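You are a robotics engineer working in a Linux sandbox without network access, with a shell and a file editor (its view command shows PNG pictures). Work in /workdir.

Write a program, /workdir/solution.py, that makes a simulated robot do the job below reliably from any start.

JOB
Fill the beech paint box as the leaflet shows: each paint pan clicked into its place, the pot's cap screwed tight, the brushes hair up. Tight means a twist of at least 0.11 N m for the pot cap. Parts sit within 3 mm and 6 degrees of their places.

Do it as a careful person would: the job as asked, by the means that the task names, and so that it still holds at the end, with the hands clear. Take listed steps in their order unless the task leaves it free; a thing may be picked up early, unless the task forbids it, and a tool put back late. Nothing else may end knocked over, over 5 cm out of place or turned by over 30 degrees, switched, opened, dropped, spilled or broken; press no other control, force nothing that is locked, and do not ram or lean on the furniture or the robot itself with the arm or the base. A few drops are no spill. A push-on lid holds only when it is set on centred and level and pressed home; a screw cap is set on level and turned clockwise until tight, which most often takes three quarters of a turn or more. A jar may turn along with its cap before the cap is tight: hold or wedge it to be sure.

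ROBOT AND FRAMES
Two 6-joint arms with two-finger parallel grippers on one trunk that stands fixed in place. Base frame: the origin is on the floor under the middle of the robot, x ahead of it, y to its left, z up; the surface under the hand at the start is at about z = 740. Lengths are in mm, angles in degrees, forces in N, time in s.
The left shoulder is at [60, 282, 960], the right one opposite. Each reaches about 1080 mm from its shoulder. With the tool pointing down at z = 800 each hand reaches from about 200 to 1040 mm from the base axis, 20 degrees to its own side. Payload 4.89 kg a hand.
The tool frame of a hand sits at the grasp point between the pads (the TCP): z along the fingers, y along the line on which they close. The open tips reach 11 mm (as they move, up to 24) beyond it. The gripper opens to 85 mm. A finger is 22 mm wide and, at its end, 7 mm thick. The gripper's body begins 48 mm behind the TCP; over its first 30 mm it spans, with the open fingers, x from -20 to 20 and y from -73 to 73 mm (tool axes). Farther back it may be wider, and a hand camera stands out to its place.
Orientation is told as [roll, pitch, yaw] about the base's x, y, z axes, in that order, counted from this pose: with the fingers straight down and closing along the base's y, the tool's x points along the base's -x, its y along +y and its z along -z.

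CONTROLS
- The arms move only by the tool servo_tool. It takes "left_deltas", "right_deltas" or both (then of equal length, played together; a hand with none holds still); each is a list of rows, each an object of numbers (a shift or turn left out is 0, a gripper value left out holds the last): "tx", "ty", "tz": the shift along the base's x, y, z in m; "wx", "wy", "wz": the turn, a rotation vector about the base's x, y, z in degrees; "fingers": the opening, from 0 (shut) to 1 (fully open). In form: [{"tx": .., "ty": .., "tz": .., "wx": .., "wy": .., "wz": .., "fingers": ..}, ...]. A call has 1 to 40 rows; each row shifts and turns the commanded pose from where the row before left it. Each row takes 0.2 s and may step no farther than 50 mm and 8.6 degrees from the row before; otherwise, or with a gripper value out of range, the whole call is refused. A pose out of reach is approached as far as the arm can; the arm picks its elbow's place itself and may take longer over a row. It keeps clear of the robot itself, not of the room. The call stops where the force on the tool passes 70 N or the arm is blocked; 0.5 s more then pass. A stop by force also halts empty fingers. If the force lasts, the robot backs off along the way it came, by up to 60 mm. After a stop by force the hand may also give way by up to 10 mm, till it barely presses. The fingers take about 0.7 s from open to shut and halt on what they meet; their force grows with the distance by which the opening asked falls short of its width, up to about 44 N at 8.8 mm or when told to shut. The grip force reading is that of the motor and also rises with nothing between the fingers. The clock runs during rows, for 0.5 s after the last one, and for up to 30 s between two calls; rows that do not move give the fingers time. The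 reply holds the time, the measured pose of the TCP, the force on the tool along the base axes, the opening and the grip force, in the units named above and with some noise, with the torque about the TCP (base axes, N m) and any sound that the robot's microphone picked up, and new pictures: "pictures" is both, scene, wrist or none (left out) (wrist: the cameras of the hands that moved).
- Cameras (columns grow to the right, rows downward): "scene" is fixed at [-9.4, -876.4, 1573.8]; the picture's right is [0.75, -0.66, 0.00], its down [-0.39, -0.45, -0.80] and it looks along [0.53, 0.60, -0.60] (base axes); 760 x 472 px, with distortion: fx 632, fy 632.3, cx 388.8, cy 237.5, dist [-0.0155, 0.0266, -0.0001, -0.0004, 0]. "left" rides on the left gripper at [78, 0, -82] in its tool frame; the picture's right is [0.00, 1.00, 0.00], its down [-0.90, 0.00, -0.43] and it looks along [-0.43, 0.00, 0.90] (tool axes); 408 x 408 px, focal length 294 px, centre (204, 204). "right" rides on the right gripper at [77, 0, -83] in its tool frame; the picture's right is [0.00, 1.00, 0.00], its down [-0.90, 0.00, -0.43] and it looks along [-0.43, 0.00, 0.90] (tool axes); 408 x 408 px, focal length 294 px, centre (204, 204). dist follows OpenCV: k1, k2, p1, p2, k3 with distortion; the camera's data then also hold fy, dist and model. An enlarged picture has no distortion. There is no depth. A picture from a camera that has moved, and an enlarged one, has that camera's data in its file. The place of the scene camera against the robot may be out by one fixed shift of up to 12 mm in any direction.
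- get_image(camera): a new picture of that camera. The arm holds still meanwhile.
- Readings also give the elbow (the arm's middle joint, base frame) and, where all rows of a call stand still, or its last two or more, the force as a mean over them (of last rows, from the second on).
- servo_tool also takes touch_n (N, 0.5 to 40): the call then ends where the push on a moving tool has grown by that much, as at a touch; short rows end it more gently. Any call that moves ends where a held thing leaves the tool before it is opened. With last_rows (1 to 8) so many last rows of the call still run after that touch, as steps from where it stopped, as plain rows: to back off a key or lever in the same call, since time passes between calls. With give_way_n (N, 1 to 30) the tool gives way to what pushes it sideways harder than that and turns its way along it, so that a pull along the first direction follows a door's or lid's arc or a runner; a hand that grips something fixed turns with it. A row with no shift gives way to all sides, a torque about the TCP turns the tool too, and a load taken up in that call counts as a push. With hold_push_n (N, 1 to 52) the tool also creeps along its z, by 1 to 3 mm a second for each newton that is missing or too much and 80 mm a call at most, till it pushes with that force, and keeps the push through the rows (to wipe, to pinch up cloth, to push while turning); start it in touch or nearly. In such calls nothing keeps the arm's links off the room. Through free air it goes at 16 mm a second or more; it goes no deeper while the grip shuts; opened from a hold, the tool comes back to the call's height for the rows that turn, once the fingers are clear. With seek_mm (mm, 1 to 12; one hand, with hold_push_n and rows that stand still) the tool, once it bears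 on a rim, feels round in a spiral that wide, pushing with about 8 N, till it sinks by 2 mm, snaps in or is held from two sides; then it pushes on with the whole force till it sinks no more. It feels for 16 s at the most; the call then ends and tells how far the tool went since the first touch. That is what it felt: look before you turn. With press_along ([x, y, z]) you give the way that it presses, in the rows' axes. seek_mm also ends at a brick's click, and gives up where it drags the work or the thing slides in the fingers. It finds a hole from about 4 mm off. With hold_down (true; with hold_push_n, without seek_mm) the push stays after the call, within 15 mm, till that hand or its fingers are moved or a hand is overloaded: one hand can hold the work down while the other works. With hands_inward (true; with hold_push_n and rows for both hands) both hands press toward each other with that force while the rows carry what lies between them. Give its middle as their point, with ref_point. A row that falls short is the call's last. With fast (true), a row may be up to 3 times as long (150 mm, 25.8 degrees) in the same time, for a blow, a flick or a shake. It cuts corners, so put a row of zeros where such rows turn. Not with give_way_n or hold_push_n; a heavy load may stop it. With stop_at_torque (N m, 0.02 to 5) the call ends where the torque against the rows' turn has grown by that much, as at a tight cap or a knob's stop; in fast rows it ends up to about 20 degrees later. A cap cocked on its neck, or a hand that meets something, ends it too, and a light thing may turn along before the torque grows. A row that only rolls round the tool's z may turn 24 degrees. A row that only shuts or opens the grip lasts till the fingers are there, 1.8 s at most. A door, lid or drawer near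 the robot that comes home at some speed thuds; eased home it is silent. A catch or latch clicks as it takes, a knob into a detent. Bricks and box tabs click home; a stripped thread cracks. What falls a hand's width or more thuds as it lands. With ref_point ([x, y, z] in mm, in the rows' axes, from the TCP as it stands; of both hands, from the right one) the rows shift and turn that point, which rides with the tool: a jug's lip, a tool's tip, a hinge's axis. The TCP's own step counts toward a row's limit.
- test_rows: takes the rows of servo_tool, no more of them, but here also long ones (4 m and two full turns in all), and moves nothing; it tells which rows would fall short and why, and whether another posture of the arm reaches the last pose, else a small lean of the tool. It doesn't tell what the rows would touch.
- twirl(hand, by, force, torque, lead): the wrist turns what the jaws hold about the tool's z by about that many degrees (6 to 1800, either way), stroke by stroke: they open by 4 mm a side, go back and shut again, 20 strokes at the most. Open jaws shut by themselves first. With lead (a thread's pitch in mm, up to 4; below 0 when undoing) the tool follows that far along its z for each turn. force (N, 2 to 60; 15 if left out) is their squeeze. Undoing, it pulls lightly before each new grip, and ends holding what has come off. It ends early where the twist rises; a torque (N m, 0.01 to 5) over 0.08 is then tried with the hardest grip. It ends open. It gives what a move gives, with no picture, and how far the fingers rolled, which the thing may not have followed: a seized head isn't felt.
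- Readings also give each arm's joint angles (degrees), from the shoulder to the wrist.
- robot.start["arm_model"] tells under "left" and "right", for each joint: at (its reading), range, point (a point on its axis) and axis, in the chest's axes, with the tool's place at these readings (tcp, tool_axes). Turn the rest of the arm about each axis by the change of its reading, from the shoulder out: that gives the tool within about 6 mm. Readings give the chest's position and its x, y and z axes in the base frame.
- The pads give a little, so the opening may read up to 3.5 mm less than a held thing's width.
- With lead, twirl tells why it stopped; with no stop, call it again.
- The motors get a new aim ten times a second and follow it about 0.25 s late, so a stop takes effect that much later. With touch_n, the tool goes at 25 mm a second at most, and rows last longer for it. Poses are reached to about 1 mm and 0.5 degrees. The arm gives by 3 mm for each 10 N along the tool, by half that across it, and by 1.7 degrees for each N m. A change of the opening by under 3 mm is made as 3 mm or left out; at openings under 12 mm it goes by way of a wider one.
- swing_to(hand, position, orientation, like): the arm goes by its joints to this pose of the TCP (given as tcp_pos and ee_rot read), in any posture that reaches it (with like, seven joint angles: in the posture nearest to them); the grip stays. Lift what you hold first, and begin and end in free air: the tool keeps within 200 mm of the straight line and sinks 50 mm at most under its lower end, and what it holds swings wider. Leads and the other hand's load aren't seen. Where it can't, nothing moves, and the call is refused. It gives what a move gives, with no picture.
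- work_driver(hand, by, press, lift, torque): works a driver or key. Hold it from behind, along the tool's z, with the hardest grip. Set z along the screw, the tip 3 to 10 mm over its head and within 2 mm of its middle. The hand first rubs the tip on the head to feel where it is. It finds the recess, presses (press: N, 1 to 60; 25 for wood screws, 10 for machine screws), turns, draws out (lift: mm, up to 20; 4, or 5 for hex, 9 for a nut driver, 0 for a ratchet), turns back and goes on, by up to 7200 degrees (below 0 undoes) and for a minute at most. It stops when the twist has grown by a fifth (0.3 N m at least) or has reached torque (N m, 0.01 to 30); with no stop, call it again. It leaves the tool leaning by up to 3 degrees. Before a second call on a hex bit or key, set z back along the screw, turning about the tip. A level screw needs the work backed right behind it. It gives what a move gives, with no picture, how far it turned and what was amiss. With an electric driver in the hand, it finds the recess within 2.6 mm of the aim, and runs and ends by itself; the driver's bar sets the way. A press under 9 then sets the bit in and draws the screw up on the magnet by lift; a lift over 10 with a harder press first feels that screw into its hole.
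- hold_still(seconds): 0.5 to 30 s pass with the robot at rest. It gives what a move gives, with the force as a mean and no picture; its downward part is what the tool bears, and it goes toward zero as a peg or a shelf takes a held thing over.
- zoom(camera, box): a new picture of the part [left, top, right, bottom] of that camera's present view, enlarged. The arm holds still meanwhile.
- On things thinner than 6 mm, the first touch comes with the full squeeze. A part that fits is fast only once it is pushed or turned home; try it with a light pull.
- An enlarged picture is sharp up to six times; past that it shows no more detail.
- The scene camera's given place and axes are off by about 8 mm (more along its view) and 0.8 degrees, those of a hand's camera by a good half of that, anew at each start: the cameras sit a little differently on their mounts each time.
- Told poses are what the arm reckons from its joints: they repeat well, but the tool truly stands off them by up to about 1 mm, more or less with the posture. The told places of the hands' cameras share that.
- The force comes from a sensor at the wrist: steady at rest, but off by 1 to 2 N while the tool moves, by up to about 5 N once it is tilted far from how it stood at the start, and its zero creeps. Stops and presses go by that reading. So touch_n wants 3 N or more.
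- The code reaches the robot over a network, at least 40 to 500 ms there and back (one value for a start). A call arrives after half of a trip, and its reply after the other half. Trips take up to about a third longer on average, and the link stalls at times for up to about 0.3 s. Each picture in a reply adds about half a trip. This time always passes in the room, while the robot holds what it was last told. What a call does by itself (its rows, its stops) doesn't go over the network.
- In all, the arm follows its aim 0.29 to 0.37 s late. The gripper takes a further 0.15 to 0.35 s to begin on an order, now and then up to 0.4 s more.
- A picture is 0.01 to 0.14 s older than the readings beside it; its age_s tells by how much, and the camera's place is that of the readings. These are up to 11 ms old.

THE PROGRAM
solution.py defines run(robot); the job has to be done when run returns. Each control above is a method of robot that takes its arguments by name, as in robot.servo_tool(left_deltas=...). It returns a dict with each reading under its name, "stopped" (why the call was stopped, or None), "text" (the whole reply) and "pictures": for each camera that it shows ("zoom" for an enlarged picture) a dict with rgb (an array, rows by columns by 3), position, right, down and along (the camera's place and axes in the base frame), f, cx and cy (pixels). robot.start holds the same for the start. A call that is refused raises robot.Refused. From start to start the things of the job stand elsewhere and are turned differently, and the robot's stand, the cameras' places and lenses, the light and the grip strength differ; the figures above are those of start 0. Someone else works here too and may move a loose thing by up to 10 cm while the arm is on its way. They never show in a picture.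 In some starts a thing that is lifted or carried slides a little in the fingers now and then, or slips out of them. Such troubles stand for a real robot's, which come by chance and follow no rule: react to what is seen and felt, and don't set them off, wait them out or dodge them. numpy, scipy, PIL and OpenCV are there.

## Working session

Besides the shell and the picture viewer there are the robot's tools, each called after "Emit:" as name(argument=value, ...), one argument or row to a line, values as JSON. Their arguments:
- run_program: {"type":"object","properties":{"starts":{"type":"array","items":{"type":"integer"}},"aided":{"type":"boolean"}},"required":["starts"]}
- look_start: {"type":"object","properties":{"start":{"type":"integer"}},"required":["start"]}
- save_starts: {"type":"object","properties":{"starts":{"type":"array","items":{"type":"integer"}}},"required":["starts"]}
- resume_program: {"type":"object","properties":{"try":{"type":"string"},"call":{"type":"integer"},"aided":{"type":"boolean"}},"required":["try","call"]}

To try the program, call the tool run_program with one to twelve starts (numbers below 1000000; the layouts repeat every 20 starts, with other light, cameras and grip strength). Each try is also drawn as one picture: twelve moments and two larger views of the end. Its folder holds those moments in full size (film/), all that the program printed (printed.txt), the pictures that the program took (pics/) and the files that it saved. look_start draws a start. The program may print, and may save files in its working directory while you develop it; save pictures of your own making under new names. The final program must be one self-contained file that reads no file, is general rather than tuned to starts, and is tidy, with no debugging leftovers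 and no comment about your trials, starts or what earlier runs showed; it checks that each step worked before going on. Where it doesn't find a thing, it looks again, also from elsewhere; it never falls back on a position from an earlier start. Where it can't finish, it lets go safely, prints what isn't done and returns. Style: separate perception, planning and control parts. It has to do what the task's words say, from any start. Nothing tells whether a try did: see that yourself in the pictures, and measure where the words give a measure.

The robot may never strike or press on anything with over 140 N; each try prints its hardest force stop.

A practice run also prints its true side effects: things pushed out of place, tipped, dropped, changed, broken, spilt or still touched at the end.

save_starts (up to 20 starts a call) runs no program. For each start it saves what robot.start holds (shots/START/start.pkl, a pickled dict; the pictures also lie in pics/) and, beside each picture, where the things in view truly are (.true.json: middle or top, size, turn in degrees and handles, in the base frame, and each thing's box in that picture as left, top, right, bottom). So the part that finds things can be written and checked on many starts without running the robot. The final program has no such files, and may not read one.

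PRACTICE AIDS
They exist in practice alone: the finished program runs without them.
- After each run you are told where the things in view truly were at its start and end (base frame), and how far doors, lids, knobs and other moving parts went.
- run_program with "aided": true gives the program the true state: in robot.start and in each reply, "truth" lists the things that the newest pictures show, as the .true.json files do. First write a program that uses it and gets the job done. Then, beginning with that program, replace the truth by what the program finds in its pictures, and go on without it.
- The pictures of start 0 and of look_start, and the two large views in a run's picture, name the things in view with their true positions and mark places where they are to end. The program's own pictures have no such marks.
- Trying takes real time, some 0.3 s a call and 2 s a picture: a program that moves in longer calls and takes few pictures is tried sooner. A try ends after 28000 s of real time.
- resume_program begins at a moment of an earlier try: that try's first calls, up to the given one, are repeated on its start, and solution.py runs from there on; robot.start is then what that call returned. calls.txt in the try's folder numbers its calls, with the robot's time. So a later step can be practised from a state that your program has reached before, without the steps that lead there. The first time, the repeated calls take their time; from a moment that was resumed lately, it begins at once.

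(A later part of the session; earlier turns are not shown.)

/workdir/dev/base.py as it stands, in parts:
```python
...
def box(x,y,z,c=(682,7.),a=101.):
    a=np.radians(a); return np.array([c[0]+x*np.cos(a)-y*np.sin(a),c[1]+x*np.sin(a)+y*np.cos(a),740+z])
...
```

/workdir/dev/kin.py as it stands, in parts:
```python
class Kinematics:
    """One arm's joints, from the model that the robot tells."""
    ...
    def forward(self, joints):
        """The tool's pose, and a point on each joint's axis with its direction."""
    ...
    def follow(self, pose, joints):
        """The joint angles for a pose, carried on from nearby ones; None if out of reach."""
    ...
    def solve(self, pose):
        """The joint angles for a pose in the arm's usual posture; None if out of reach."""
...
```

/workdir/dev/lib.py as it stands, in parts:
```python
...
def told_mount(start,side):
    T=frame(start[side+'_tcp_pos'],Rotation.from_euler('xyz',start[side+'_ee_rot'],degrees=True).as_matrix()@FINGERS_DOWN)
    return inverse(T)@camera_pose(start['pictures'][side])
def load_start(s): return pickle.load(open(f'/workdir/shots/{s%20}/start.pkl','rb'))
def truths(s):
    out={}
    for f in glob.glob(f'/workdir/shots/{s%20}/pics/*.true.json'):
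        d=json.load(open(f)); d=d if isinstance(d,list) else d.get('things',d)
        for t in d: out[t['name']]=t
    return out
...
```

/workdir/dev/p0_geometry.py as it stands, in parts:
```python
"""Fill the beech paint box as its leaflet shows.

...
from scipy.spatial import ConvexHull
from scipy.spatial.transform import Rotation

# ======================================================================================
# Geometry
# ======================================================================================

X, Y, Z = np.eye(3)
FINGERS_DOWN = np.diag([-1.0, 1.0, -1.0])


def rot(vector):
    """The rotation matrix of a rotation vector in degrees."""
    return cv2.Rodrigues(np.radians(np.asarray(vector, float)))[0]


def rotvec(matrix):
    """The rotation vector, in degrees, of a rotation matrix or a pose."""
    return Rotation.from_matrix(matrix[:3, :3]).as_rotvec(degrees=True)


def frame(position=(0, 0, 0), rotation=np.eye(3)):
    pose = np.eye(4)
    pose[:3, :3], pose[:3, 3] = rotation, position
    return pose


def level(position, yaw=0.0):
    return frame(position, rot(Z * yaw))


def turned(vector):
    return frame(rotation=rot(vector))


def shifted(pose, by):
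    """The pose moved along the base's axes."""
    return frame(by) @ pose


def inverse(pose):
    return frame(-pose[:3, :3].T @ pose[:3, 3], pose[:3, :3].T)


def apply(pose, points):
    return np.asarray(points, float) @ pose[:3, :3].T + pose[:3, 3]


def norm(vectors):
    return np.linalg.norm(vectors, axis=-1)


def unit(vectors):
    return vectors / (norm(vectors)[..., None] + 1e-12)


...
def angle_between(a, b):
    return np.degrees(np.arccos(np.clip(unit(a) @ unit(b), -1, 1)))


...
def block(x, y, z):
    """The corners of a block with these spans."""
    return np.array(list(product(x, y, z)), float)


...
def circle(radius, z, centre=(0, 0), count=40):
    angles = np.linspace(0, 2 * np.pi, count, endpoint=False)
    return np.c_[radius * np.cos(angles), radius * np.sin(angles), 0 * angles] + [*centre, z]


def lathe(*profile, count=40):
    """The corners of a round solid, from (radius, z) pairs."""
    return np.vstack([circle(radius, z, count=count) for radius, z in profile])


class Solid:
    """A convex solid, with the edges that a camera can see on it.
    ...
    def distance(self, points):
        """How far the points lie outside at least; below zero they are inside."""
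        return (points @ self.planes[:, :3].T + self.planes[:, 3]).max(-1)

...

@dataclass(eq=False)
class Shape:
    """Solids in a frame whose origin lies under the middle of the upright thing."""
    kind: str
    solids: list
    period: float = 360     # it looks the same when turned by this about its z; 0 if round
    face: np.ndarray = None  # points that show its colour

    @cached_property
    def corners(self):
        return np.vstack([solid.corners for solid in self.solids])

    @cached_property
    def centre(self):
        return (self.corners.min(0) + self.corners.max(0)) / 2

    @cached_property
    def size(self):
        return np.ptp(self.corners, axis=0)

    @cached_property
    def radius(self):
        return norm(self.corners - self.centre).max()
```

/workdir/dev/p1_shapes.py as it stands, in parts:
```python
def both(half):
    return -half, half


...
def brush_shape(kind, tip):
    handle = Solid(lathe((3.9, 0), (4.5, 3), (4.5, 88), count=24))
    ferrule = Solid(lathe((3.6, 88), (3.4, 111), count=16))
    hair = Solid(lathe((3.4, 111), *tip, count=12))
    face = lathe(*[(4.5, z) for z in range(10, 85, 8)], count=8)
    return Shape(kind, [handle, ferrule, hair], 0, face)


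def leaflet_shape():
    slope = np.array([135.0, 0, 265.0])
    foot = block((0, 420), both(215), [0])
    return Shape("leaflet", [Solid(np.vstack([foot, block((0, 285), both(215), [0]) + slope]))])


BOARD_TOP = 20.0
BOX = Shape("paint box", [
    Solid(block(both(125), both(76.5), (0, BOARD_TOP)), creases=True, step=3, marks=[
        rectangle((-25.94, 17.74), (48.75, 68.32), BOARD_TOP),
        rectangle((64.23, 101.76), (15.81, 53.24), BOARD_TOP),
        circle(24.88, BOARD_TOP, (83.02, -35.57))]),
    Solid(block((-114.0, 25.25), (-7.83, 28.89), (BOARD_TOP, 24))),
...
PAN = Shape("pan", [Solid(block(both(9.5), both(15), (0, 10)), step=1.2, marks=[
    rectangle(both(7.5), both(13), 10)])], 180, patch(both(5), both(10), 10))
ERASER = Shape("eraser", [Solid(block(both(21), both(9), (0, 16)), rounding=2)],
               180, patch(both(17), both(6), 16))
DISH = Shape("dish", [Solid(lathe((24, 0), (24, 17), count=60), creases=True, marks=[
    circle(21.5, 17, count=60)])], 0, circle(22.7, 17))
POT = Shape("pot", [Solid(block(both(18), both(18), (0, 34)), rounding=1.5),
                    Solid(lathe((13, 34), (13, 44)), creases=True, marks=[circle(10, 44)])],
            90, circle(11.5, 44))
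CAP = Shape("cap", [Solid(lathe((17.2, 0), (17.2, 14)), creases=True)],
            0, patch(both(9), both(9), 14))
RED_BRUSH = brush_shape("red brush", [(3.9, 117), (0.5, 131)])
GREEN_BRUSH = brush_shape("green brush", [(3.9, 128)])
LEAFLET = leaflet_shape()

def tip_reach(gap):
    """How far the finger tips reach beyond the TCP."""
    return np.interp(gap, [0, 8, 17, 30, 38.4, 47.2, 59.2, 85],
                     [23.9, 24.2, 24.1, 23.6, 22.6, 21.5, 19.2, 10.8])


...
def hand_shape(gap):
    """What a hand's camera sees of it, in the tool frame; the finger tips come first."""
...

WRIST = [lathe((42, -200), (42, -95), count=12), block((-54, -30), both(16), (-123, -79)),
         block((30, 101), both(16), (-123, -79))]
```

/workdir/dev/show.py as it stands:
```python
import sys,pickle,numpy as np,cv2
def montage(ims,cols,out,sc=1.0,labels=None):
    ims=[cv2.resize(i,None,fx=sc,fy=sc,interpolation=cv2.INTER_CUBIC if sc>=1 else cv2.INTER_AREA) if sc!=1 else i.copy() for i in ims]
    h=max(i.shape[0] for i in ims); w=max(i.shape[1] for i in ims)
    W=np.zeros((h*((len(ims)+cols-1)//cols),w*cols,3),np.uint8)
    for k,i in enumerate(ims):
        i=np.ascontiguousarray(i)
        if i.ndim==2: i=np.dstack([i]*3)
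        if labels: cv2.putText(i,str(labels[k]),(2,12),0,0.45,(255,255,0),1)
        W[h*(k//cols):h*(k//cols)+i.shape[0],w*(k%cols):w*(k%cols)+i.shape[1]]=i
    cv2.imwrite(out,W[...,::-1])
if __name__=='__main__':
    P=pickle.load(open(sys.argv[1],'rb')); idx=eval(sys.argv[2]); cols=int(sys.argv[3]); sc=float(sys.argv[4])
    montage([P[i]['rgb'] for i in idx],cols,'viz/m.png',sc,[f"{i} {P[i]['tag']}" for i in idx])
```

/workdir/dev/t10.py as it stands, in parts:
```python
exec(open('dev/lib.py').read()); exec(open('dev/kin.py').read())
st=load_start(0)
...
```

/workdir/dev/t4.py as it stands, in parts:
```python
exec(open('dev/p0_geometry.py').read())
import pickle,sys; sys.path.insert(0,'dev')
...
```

```bash
cd /workdir; python3 - <<'EOF'
s=open('dev/p0_geometry.py').read()
s=s.replace('''    face: np.ndarray = None  # points that show its colour
''','''    face: np.ndarray = None  # points that show its colour
    grasp: np.ndarray = None  # where it is taken, if not by its middle
''')
s+='''
    def bottom(self, up):
        """How far its lowest point lies along this direction of its own frame."""
        return (self.corners @ up).min()

    def resting(self, up, position, yaw):
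        """Its pose on a level surface, with this direction of its own frame up."""
        tip_over = np.cross(up, Z) if abs(up[2]) < 0.5 else X
        pose = level(position, yaw) @ turned(tip_over * angle_between(up, Z))
        return pose @ frame(-self.centre + up * (self.centre @ up - self.bottom(up)))
'''
open('dev/p0_geometry.py','w').write(s)

s=open('dev/p1_shapes.py').read()
s=s.replace('''    return Shape(kind, [handle, ferrule, hair], 0, face)
''','''    return Shape(kind, [handle, ferrule, hair], 0, face, Z * 52)
''')
i=s.index('def leaflet_shape'); j=s.index('BOARD_TOP =')
s=s[:i]+'''def easel(front, half_width):
    foot = block((front, 520), both(half_width), [0])
    return Solid(np.vstack([foot, block((front + 135, 520), both(half_width), [265])]), step=20)


'''+s[j:]
s=s.replace('LEAFLET = leaflet_shape()','''LEAFLET = Shape("leaflet", [easel(0, 212), easel(225, 330)])
BRUSH_REST = Shape("brush rest", [Solid(block((z - 6, z + 6), both(22), (0, 20))) for z in (24, 79)])
TRUNK = Shape("trunk", [Solid(lathe((130, 0), (130, 1500), count=12))])''')
s=s.replace('''90, circle(11.5, 44))''','''90, circle(11.5, 44), Z * 22)''')
s+='''

@dataclass(eq=False)
class Thing:
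    name: str
    shape: Shape
    tint: tuple         # greenness, warmth and brightness against the table
    home: np.ndarray    # its pose in the box's frame
    rim: float          # the height, in that frame, of what surrounds its home
    pose: np.ndarray = None
    done: bool = False


def things_in_order():
    """The leaflet's parts in the order of its steps."""
    paints = {"yellow": (0.47, 1.42, -0.22), "orange": (-0.04, 1.34, -0.38),
              "red": (-0.64, 1.09, -0.62), "pink": (-0.52, 0.33, -0.02),
              "purple": (-0.60, -0.32, -0.47), "blue": (-0.31, -0.99, -0.55),
              "teal": (0.35, -0.97, -0.38), "green": (0.53, 0.0, -0.64),
              "beige": (0.05, 0.63, -0.07), "brown": (-0.16, 0.61, -0.71),
              "grey": (-0.07, -0.11, -0.20), "black": (-0.07, -0.03, -0.95)}
    slots = [(-44.38 + 22.8 * (k - 2.5), y, 21) for y in (10.53, -44.55) for k in range(6)]
    pans = [Thing(name + " pan", PAN, tint, frame(slot), 24)
            for (name, tint), slot in zip(paints.items(), slots)]
    return pans + [
        Thing("eraser", ERASER, (-0.29, 0.38, -0.03), frame((-4.1, 58.53, 15)), BOARD_TOP),
        Thing("dish", DISH, (-0.05, 0.01, 0.21), frame((83.02, -35.57, 15)), BOARD_TOP),
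        Thing("pot", POT, (-0.04, -0.11, 0.24), frame((83.0, 34.52, 8)), BOARD_TOP),
        Thing("cap", CAP, (-0.04, -0.68, -0.21), frame((83.0, 34.52, 44)), 52),
        Thing("red brush", RED_BRUSH, (-0.65, 1.0, -0.6), frame((-103.16, 59.64, 20)), 46),
        Thing("green brush", GREEN_BRUSH, (0.4, -0.45, -0.7), frame((-60.16, 59.64, 20)), 46)]
'''
open('dev/p1_shapes.py','w').write(s)

k=open('dev/kin.py').read()
open('dev/p4_planning.py','w').write('''

# ======================================================================================
# Planning
# ======================================================================================

'''+k.rstrip()+'''


def skin_of(corners, spacing):
    """Points all over the block that holds these corners."""
    spans = list(zip(corners.min(0), corners.max(0)))
    points = block(*[np.linspace(a, b, int(np.ceil((b - a) / spacing)) + 1) for a, b in spans])
    return points[(np.isclose(points, corners.min(0)) | np.isclose(points, corners.max(0))).any(1)]


@lru_cache(None)
def hand_skin(gap):
    """Points all over the hand, each with the distance that it has to keep from other things."""
    solids = hand_shape(gap).solids
    tips = np.vstack([skin_of(solid.corners, 6) for solid in solids[:4]])
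    rest = np.vstack([skin_of(solid.corners, 12) for solid in solids[4:]]
                     + [skin_of(corners, 12) for corners in WRIST]
                     + [lathe(*[(40, z) for z in range(-170, -94, 15)], count=16)])
    return np.vstack([tips, rest]), np.r_[np.full(len(tips), 1.0), np.full(len(rest), 5.0)]


@dataclass
class World:
    """What is known to stand on the table."""
    things: list
    table: float = 740.0
    box: np.ndarray = None
    leaflet: np.ndarray = None
    brush_rests: dict = field(default_factory=dict)

    def move_box(self, pose):
        for thing in self.things:
            if thing.done:
                thing.pose = pose @ inverse(self.box) @ thing.pose
        self.box = pose

    def parts(self, *without):
        return [(thing.shape, thing.pose, 1.0) for thing in self.things
                if thing.pose is not None and thing not in without]

    def fixtures(self):
        bodies = [(BOX, self.box, 0.0), (LEAFLET, self.leaflet, 8.0)]
        bodies += [(BRUSH_REST, pose, 0.5) for pose in self.brush_rests.values()]
        return [body for body in bodies if body[1] is not None]

    def obstacles(self, *without):
        return self.parts(*without) + self.fixtures() + [(TRUNK, frame(), 0.0)]

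    def room(self, points, margins, bodies):
        """By how much the points keep more than their margins from the table and the bodies."""
        least = min(30.0, (points[:, 2] - self.table - margins).min())
        for shape, pose, margin in bodies:
            near = norm(points - apply(pose, shape.centre)) - margins < shape.radius + margin + least
            if near.any():
                local = apply(inverse(pose), points[near])
                for solid in shape.solids:
                    least = min(least, (solid.distance(local) - margins[near]).min() - margin)
        return least


def arm_points(kinematics, joints):
    """Points along the wrist and the forearm, which are some 55 mm thick around them."""
    tool, points, _ = kinematics.forward(joints)
    chain = [apply(tool, -170 * Z), apply(tool, -242 * Z), points[4], points[3], points[2]]
    return np.vstack([np.linspace(a, b, 4) for a, b in zip(chain, chain[1:])])


def room_for(world, kinematics, pose, joints, gap, bodies, load=None):
    """The room left around the arm, the hand and its load (points in the tool frame)."""
    points, margins = hand_skin(round(gap))
    if load is not None:
        points, margins = np.vstack([points, load]), np.r_[margins, np.ones(len(load))]
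    links = arm_points(kinematics, joints)
    return world.room(np.vstack([apply(pose, points), links]),
                      np.r_[margins, np.full(len(links), 58.0)], bodies)


def reachable(world, kinematics, pose, gap, bodies, rise=0.0):
    """The joints and the room at a pose that the arm can take and rise from; else None."""
    joints = kinematics.solve(pose)
    if kinematics.slack(joints) < 9:
        return None
    if rise and kinematics.slack(kinematics.follow(shifted(pose, Z * rise), joints)) < 7:
        return None
    room = min(room_for(world, kinematics, shifted(pose, Z * up), joints, gap, bodies)
               for up in {0, rise / 3, rise})
    return (joints, room) if room > 0 else None


# ---- Paths -------------------------------------------------------------------------------

ROW_SHIFT, ROW_TURN = 45.0, 8.0


def line(start, end, step=ROW_SHIFT):
    """Poses from after the start up to the end, each within a row of the one before."""
    shift, turn = end[:3, 3] - start[:3, 3], rotvec(end @ inverse(start))
    count = max(1, int(np.ceil(max(norm(shift) / step, norm(turn) / ROW_TURN))))
    return [frame(start[:3, 3] + shift * part, rot(turn * part) @ start[:3, :3])
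            for part in np.arange(1, count + 1) / count]


def crossing(kinematics, corners, start, end, first, last):
    """Poses along the corners, turning from start to end as the joints would."""
    lengths = np.r_[0, np.cumsum(norm(np.diff(corners, axis=0)) + 1e-6)]
    parts = np.linspace(0, 1, 13)
    turns = [kinematics.forward(first + (last - first) * part)[0][:3, :3] for part in parts]
    turns[0], turns[-1] = start[:3, :3], end[:3, :3]
    swept = np.r_[0, np.cumsum([norm(rotvec(b @ a.T)) + 1e-6 for a, b in zip(turns, turns[1:])])]
    count = int(np.ceil(max(lengths[-1] / ROW_SHIFT, swept[-1] / ROW_TURN)))
    shares = np.arange(1, count + 1) / count
    rotations = Slerp(swept / swept[-1], Rotation.from_matrix(turns))(shares).as_matrix()
    places = np.array([np.interp(shares * lengths[-1], lengths, axis) for axis in corners.T]).T
    return [frame(place, rotation) for place, rotation in zip(places, rotations)]


def plan_path(world, kinematics, start, joints, end, gap, bodies, load=None):
    """Up, across and down to the end: as low and as straight as the things in between allow."""
    last = kinematics.solve(end)
    if kinematics.slack(last) < 3:
        return None
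    a, b = start[:3, 3], end[:3, 3]
    back = min(a[0], b[0], world.leaflet[0, 3] if world.leaflet is not None else 1e9)
    detours = [[]] + [[(max(420, back - extra), y) for y in ys] for extra in (0, 90, 200)
                      for ys in ([(a[1] + b[1]) / 2], [a[1], b[1]])]
    ends = min(room_for(world, kinematics, pose, angles, gap, bodies, load)
               for pose, angles in ((start, joints), (end, last)))
    choices = product((0, 30, 70, 130), enumerate(detours))
    for lift, (_, detour) in sorted(choices, key=lambda choice: choice[0] + 35 * choice[1][0]):
        height = min(a[2], b[2]) + lift
        tops = [shifted(pose, Z * max(0, height - pose[2, 3])) for pose in (start, end)]
        corners = np.array([tops[0][:3, 3], *[(x, y, height) for x, y in detour], tops[1][:3, 3]])
        path = crossing(kinematics, corners, start, end, joints, last)
        if tops[0][2, 3] > a[2] + 1:
            path = line(start, tops[0]) + [tops[0]] + path
        if tops[1][2, 3] > b[2] + 1:
            path = path + [tops[1]] + line(tops[1], end)
        angles, before = joints, start
        for pose in path:
            angles = kinematics.follow(pose, angles)
            if kinematics.slack(angles) < 3 or any(
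                    room_for(world, kinematics, each, angles, gap, bodies, load) < min(10, ends - 2)
                    for each in line(before, pose, 23)):
                break
            before = pose
        else:
            return path
    return None


# ---- Grasps ------------------------------------------------------------------------------

HOVER = 45.0
LEANS = ((0,), (9, -9), (18, -18), (28, -28))


@dataclass
class Transfer:
    """One way to carry a thing: the arm, the tool's pose in the thing's frame, and the goal."""
    arm: object
    hold: np.ndarray
    width: float
    goal: np.ndarray
    home: bool

    @property
    def opening(self):
        return self.width + 11


def upward(pose):
    """The axis of a thing's own frame that points up most."""
    axis = np.argmax(abs(pose[2, :3]))
    return np.eye(3)[axis] * np.sign(pose[2, axis])


def closing_axes(shape, ups):
    """The directions along which the jaws can hold the thing both where it lies and where it goes."""
    if abs(ups[0] @ ups[1]) < 0.5:
        axes = [np.cross(*ups)]
    elif shape.period:
        axes = [axis for axis in np.eye(3) if abs(axis @ ups[0]) < 0.5]
    elif abs(ups[0][2]) > 0.5:
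        axes = [rot(Z * yaw) @ X for yaw in range(0, 180, 30)]
    else:
        axes = [np.cross(Z, ups[0])]
    return [sign * axis for axis in axes for sign in (1, -1)]


def holds(shape, ups, floors, lean):
    """The tool's poses in the thing's frame, with the widths held.

    In both of the thing's poses the finger tips stay that far (floors) above its bottom.
    """
    point = shape.centre if shape.grasp is None else shape.grasp
    for closing in closing_axes(shape, ups):
        along = rot(closing * lean) @ -unit(ups[0] + ups[1])
        across = np.cross(closing, along)
        depth = min(8.0, *[(point @ up - shape.bottom(up) - 11 * abs(across @ up) - floor)
                           / -(along @ up) for up, floor in zip(ups, floors)])
        width = np.ptp(shape.corners @ closing)
        if depth + np.ptp(shape.corners @ along) / 2 > 2:
            yield frame(point + along * (depth - tip_reach(width)),
                        np.c_[across, closing, along]), width


def best_transfer(world, arms, thing, pose, goals, floor, home, leans=LEANS):
    """The handiest way to carry the thing from the pose to one of the goals, or None."""
    shape, ups = thing.shape, (upward(pose), upward(goals[0]))
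    if ups[0] @ ups[1] < -0.5:
        return None
    lowest = apply(pose, shape.corners)[:, 2].min() - world.table
    floors = (2.5 - lowest if lowest > 8 and shape.radius > 50 else 2.5, floor)
    others, known = world.obstacles(thing), {}

    def rate(arm, tool, gap):
        key = arm.side, tuple(np.round(tool[:3] * [10, 10, 10, 1]).ravel())
        if key not in known:
            known[key] = reachable(world, arm.kinematics, tool, gap, others, HOVER)
        return known[key]

    for tier in leans:
        options = []
        for arm, lean in product(arms, tier):
            for hold, width in holds(shape, ups, floors, lean):
                pick = rate(arm, pose @ hold, width + 11)
                for goal in goals if pick else ():
                    place = rate(arm, goal @ hold, width + 7)
                    if place:
                        slack = min(arm.kinematics.slack(end[0]) for end in (pick, place))
                        cost = (abs(pick[0] - place[0]).max() + abs(pick[0] - arm.joints).max() / 2
                                + 8 * max(0, 30 - slack) + (0 if arm.busy else 80) - 4 * width)
                        options.append((cost, Transfer(arm, hold, width, goal, home)))
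        if options:
            return min(options, key=lambda option: option[0])[1]
    return None


def transfer_home(world, arms, thing, pose, leans=LEANS):
    shape = thing.shape
    if upward(pose)[2] < 0.5 and shape.radius < 50:
        return None
    goals = [world.box @ thing.home @ turned(Z * yaw) for yaw in range(0, 360, shape.period or 20)]
    return best_transfer(world, arms, thing, pose, goals, thing.rim - thing.home[2, 3] + 1.7, True,
                         leans)


def free_places(world, thing):
    """Places on the table that both arms reach, with room around them; the nearest first."""
    bodies, places = world.obstacles(thing), []
    reach = thing.shape.radius + 45
    for x, y in product(range(380, 700, 30), range(-330, 331, 30)):
        place = np.array([x, y, world.table + 3.0])
        around = np.vstack([circle(radius, 0, count=12) for radius in (0, reach / 2, reach)]) + place
        if world.room(around + 5 * Z, np.zeros(len(around)), bodies) > 6:
            places.append(place - 3 * Z)
    return sorted(places, key=lambda place: norm(place - thing.pose[:3, 3])
                  + 1.5 * norm(place - world.box[:3, 3]) + abs(place[1]))


def plan_transfer(world, arms, thing):
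    """Straight home if that can be done; else to a free place from which it is easier."""
    shape, up = thing.shape, upward(thing.pose)
    for leans in (LEANS[:2], LEANS[2:]):
        direct = transfer_home(world, arms, thing, thing.pose, leans)
        if direct:
            return direct
        next_up = up if shape.radius > 50 else X if up[2] < -0.5 else Z
        for place in free_places(world, thing)[:12:3]:
            goals = [shape.resting(next_up, place, yaw) for yaw in range(0, 360, 30)]
            if up[2] > -0.5:
                goals = [goal for goal in goals
                         if transfer_home(world, arms, thing, goal, leans[:1] if leans[0] == (0,) else LEANS)]
            relay = goals and best_transfer(world, arms, thing, thing.pose, goals, 2.5, False)
            if relay:
                return relay
    return None


# ---- Viewpoints --------------------------------------------------------------------------

def hand_pose(position, roll=0.0, pitch=0.0, yaw=0.0):
    turn = Rotation.from_euler("xyz", [roll, pitch, yaw], degrees=True).as_matrix()
    return frame(position, turn @ FINGERS_DOWN)


def aimed(eye, pose, target, distance):
    """The pose, moved so that the target is seen a little above the picture's middle."""
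    seen = apply(pose @ eye.mount, unit(np.array([0, -0.12, 1])) * distance)
    return shifted(pose, target - seen)


def viewpoints(world, arm, target, distance, angles):
    """Those of the (roll, pitch, yaw) from which the arm can safely look at the target."""
    bodies = world.obstacles()
    for roll, pitch, yaw in angles:
        lean = turned(Z * yaw) @ hand_pose((0, 0, 0), roll, pitch)
        pose = aimed(arm.eye, lean, target, distance)
        found = reachable(world, arm.kinematics, pose, 85, bodies)
        if found and found[1] > 20:
            yield pose, found[0]


def varied_viewpoints(world, arm, target, count):
    """Viewpoints turned as far from each other as can be, in the order of the wrist's roll."""
    angles = product((-18, 0, 18), (0, 25, 42), range(-140, 141, 35))
    options = list(viewpoints(world, arm, target, 310, angles))
    chosen = [min(options, key=lambda option: abs(option[1] - arm.joints).max())]

    def difference(a, b):
        return min(90, norm(rotvec(a @ inverse(b)))) + 2 * angle_between(a[:3, 2], b[:3, 2])

    while len(chosen) < count:
        chosen.append(max(options, key=lambda option: min(
            difference(option[0], other[0]) for other in chosen)))
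    return [pose for pose, joints in sorted(chosen, key=lambda option: option[1][5])]


def overview_poses(side, again):
    """High poses from which a hand sees its half of the table; other ones when looking again."""
    sign, shift = (1 if side == "left" else -1), 70 * (again % 2)
    return [hand_pose((x - shift, sign * (y - shift), 1045), pitch=pitch) for x, y, pitch in
            ((640, 450, 25), (640, 150, 25), (780, 150, 0), (780, 450, 0))]


def parking_pose(side):
    return hand_pose((400, 480 if side == "left" else -480, 1020))
''')
s=open('dev/p1_shapes.py').read()
s=s.replace('''WRIST = [lathe((42, -200), (42, -95), count=12), block((-54, -30), both(16), (-123, -79)),
         block((30, 101), both(16), (-123, -79))]''','''WRIST = [block((-54, -30), both(16), (-123, -79)), block((45, 101), both(16), (-123, -79))]''')
open('dev/p1_shapes.py','w').write(s)
s=open('dev/p0_geometry.py').read()
s=s.replace('import Rotation\n','import Rotation, Slerp\n')
open('dev/p0_geometry.py','w').write(s)
EOF
cat > dev/t11.py <<'EOF'
exec(open('dev/lib.py').read())
class A:
    def __init__(s,st,side):
        s.side=side; s.kinematics=Kinematics(st,side); s.joints=s.kinematics.solve(parking_pose(side)); s.busy=False; s.eye=Eye(told_mount(st,side)); s.pose=parking_pose(side)
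LF={0:(892,-30,.5),1:(824,-186,.5),2:(756,-30,2),3:(732,30,-4),4:(752,-14,-1),5:(752,-34,-1),6:(748,138,.5),7:(748,114,2),8:(748,-174,-1),9:(848,94,.5)}
for s in eval(sys.argv[1]):
    st=load_start(s); tr=truths(s); arms=[A(st,'left'),A(st,'right')]
    w=World(things_in_order()); b=tr['beech paint box']; w.box=level([*b['centre'][:2],740],b['yaw']); w.leaflet=level([*LF[s][:2],740],LF[s][2])
    for t in w.things:
        n={'eraser':'block eraser','dish':'mixing dish','pot':'square water pot','cap':'pot cap'}.get(t.name,t.name.replace(' pan',' paint pan').replace(' brush',' paintbrush'))
        if n not in tr: continue
        d=tr[n]
        if 'brush' in n:
            yaw=(d['yaw']+90)%180-90-90
            t.pose=t.shape.resting(-X,[*d['centre'][:2],751.5],yaw)
            w.brush_rests[n]=level([*t.pose[:2,3],740],yaw)
        else: t.pose=level([*d['centre'][:2],740],d['yaw'])
    out=[]
    for t in w.things:
        if t.pose is None: continue
        for k in range(3):
            t0=time.time(); m=plan_transfer(w,arms,t); t1=time.time()
            if m is None: out.append(f'{t.name}:NONE'); break
            a=m.arm; p0=shifted(t.pose@m.hold,Z*HOVER); p1=shifted(m.goal@m.hold,Z*(t.rim-t.home[2,3]+15 if m.home else 30))
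            pa=plan_path(w,a.kinematics,a.pose,a.joints,p0,m.opening,w.obstacles())
            pb=plan_path(w,a.kinematics,p0,a.kinematics.solve(p0),p1,m.width,w.obstacles(t),apply(inverse(m.hold),t.shape.corners))
            lean=angle_between(p0[:3,2],-Z)
            out.append(f"{t.name.split()[0]}:{a.side[0]}{'' if m.home else '*'} w{m.width:.0f} l{lean:.0f} p{pa and len(pa)},{pb and len(pb)} t{t1-t0:.1f}+{time.time()-t1:.1f}")
            for o in arms:
                o.busy=o is a; o.pose=shifted(p1,Z*30) if o is a else parking_pose(o.side); o.joints=o.kinematics.solve(o.pose)
            t.pose=m.goal
            if m.home: t.done=True; break
    print(s,' | '.join(out)); t0=time.time(); print([len(varied_viewpoints(w,a,w.box[:3,3]+20*Z,5)) for a in arms],time.time()-t0)
EOF
python3 dev/t11.py "range(10)"
```

```text
0 yellow:l w30 l0 p12,15 t0.1+0.1 | orange:l w30 l0 p8,8 t0.1+0.1 | red:l* w19 l0 p12,12 t1.2+0.1 | red:l w30 l0 p12,8 t0.1+0.1 | pink:l w30 l0 p8,7 t0.1+0.0 | purple:l w30 l0 p6,6 t0.0+0.0 | blue:l w30 l0 p8,7 t0.1+0.0 | teal:l w30 l0 p14,18 t0.1+0.1 | green:l w30 l0 p10,10 t0.1+0.1 | beige:l w30 l0 p9,9 t0.1+0.1 | brown:l w30 l0 p10,10 t0.1+0.0 | eraser:l w18 l0 p11,11 t0.1+0.1 | dish:l w48 l0 p5,12 t0.4+0.1 | pot:r w36 l0 p13,16 t0.1+0.1 | red:r w9 l45 p14,19 t0.2+0.2 | green:r w9 l45 p21,16 t0.2+0.4
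[5, 5] 0.5500059127807617
1 yellow:l w30 l0 p10,13 t0.1+0.1 | orange:l w30 l0 p8,12 t0.1+0.1 | red:l w30 l0 p5,10 t0.0+0.1 | pink:l w30 l0 p11,12 t0.1+0.2 | purple:l w30 l0 p7,8 t0.1+0.0 | blue:l w30 l0 p5,4 t0.1+0.0 | teal:l w30 l0 p4,2 t0.1+0.0 | green:l w30 l0 p7,7 t0.1+0.0 | beige:l w30 l0 p8,8 t0.1+0.0 | brown:r w30 l0 p14,6 t0.1+0.1 | eraser:r w18 l0 p11,11 t0.1+0.1 | dish:r w48 l0 p7,5 t0.4+0.0 | pot:r w36 l0 p5,10 t0.1+0.1 | red:r w9 l45 p7,18 t0.2+0.2 | green:r w9 l45 p36,24 t0.2+0.2
[5, 5] 0.5564699172973633
2 yellow:l w30 l0 p14,7 t0.1+0.1 | orange:l w30 l0 p13,13 t0.1+0.1 | red:l w30 l0 p11,11 t0.1+0.1 | pink:l w30 l0 p16,11 t0.1+0.1 | purple:l w30 l0 p12,12 t0.1+0.1 | blue:l w30 l0 p13,13 t0.1+0.1 | teal:l w30 l0 p9,9 t0.1+0.1 | green:l w30 l0 p7,7 t0.1+0.0 | beige:l w30 l0 p11,11 t0.1+0.0 | brown:l w30 l9 p17,17 t0.1+0.3 | eraser:l w18 l0 p9,8 t0.1+0.1 | dish:l w48 l0 p4,4 t0.4+0.0 | pot:r w36 l0 p8,9 t0.1+0.1 | red:r w9 l45 p14,21 t0.2+0.2 | green:r w9 l45 p23,20 t0.2+0.2
[5, 5] 0.481234073638916
3 yellow:l w30 l0 p14,3 t0.1+0.1 | orange:l w30 l0 p13,13 t0.1+0.1 | red:l w30 l0 p6,6 t0.1+0.0 | pink:r w30 l0 p18,9 t0.1+0.1 | purple:l w30 l0 p7,9 t0.1+0.1 | blue:l w30 l0 p9,10 t0.1+0.1 | teal:l w30 l0 p16,12 t0.1+0.1 | green:l w30 l0 p15,15 t0.1+0.1 | beige:l w30 l0 p11,12 t0.1+0.0 | brown:l w30 l0 p13,13 t0.1+0.1 | eraser:l w18 l0 p6,11 t0.1+0.1 | dish:l w48 l0 p7,7 t0.5+0.1 | pot:l w36 l0 p5,10 t0.1+0.1 | red:r w9 l45 p12,17 t0.2+0.1 | green:r w9 l45 p42,18 t0.2+0.2
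[5, 5] 0.4908785820007324
4 yellow:l w30 l0 p8,15 t0.1+0.1 | orange:l w30 l0 p9,13 t0.1+0.1 | red:l w30 l0 p12,16 t0.1+0.1 | pink:l w30 l0 p8,8 t0.1+0.1 | purple:l w30 l0 p15,15 t0.1+0.1 | blue:l w30 l0 p11,11 t0.1+0.0 | teal:l w30 l0 p4,11 t0.1+0.1 | green:l w30 l0 p8,12 t0.1+0.1 | beige:l* w19 l0 p10,4 t1.2+0.0 | beige:l w30 l0 p12,10 t0.1+0.1 | brown:l w30 l9 p16,11 t0.1+0.1 | eraser:r w18 l0 p6,15 t0.1+0.1 | dish:r w48 l0 p5,4 t0.4+0.0 | pot:r w36 l0 p5,12 t0.1+0.1 | red:r w9 l45 p11,19 t0.2+0.1 | green:r w9 l45 p26,24 t0.2+0.2
[5, 5] 0.39174413681030273
5 yellow:l w30 l0 p11,15 t0.1+0.1 | orange:l w30 l0 p5,9 t0.1+0.1 | red:l w30 l0 p11,15 t0.1+0.1 | pink:l w30 l0 p9,13 t0.1+0.1 | purple:r w30 l0 p18,8 t0.1+0.1 | blue:r w30 l0 p5,10 t0.1+0.1 | teal:r w30 l0 p6,10 t0.1+0.1 | green:r w30 l0 p9,9 t0.1+0.0 | beige:l* w19 l18 p15,20 t1.3+0.3 | beige:l w30 l0 p12,9 t0.1+0.1 | brown:l w30 l0 p9,13 t0.1+0.1 | eraser:l w18 l0 p6,11 t0.1+0.1 | dish:r w48 l0 p8,8 t0.3+0.1 | pot:r w36 l0 p7,6 t0.1+0.0 | red:r w9 l45 p14,17 t0.2+0.1 | green:r w9 l45 p21,20 t0.2+0.2
[5, 5] 0.425748348236084
6 yellow:r w30 l0 p16,11 t0.1+0.1 | orange:r w30 l0 p13,13 t0.1+0.1 | red:l w30 l0 p7,11 t0.1+0.1 | pink:l w30 l0 p7,7 t0.1+0.0 | purple:l w30 l0 p12,12 t0.1+0.0 | blue:l w30 l0 p11,11 t0.1+0.1 | teal:l w30 l0 p13,13 t0.1+0.1 | green:l w30 l0 p7,7 t0.1+0.0 | beige:l w30 l0 p12,12 t0.1+0.1 | brown:l w30 l0 p5,5 t0.1+0.0 | eraser:l w18 l0 p9,12 t0.1+0.1 | dish:l w48 l0 p6,11 t0.4+0.1 | pot:l w36 l0 p8,11 t0.1+0.1 | red:l w9 l45 p7,19 t0.3+0.1 | green:l w9 l45 p21,20 t0.4+0.3
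[5, 5] 0.40143752098083496
7 yellow:l w30 l0 p7,14 t0.1+0.1 | orange:r w30 l0 p23,9 t0.1+0.1 | red:l w30 l0 p10,14 t0.1+0.1 | pink:l w30 l0 p10,10 t0.1+0.1 | purple:l w30 l0 p13,13 t0.1+0.1 | blue:l w30 l0 p5,5 t0.1+0.0 | teal:l w30 l0 p7,13 t0.0+0.1 | green:l w30 l0 p10,14 t0.1+0.1 | beige:l w30 l0 p17,21 t0.1+0.1 | brown:l w30 l0 p13,17 t0.1+0.1 | eraser:l w18 l0 p7,12 t0.1+0.1 | dish:l w48 l0 p5,3 t0.4+0.0 | pot:l w36 l0 p6,12 t0.1+0.1 | red:l w9 l45 p14,16 t0.3+0.1 | green:r w9 l45 p11,17 t0.2+0.1
[5, 5] 0.3994877338409424
8 yellow:l w30 l0 p11,14 t0.1+0.1 | orange:l w30 l0 p13,13 t0.1+0.0 | red:l w30 l0 p9,13 t0.1+0.1 | pink:l w30 l0 p11,15 t0.1+0.1 | purple:l w30 l0 p6,10 t0.1+0.1 | blue:l w30 l0 p12,12 t0.1+0.1 | teal:l w30 l0 p7,11 t0.1+0.1 | green:l w30 l0 p16,16 t0.1+0.1 | beige:l w30 l0 p7,7 t0.1+0.0 | brown:l w30 l0 p10,10 t0.1+0.1 | eraser:r w18 l0 p9,13 t0.0+0.1 | dish:r w48 l0 p5,6 t0.4+0.0 | pot:r w36 l0 p4,4 t0.1+0.0 | red:r w9 l45 p7,20 t0.2+0.2 | green:r w9 l45 p41,21 t0.2+0.3
[5, 5] 0.38707447052001953
9 yellow:l w30 l0 p7,13 t0.1+0.1 | orange:l w30 l0 p7,11 t0.1+0.1 | red:l w30 l0 p8,12 t0.1+0.1 | pink:l w30 l0 p5,9 t0.1+0.1 | purple:l w30 l0 p14,18 t0.1+0.1 | blue:l w30 l0 p5,5 t0.1+0.0 | teal:l w30 l0 p8,12 t0.1+0.1 | green:l w30 l0 p10,14 t0.1+0.1 | beige:l w30 l0 p10,14 t0.1+0.1 | brown:l w30 l0 p15,16 t0.1+0.2 | eraser:l w18 l0 p6,12 t0.1+0.1 | dish:l w48 l0 p7,5 t0.5+0.0 | pot:l w36 l0 p10,15 t0.1+0.1 | red:r w9 l45 p12,19 t0.2+0.1 | green:r w9 l45 p23,20 t0.2+0.2
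[5, 5] 0.5679817199707031
```

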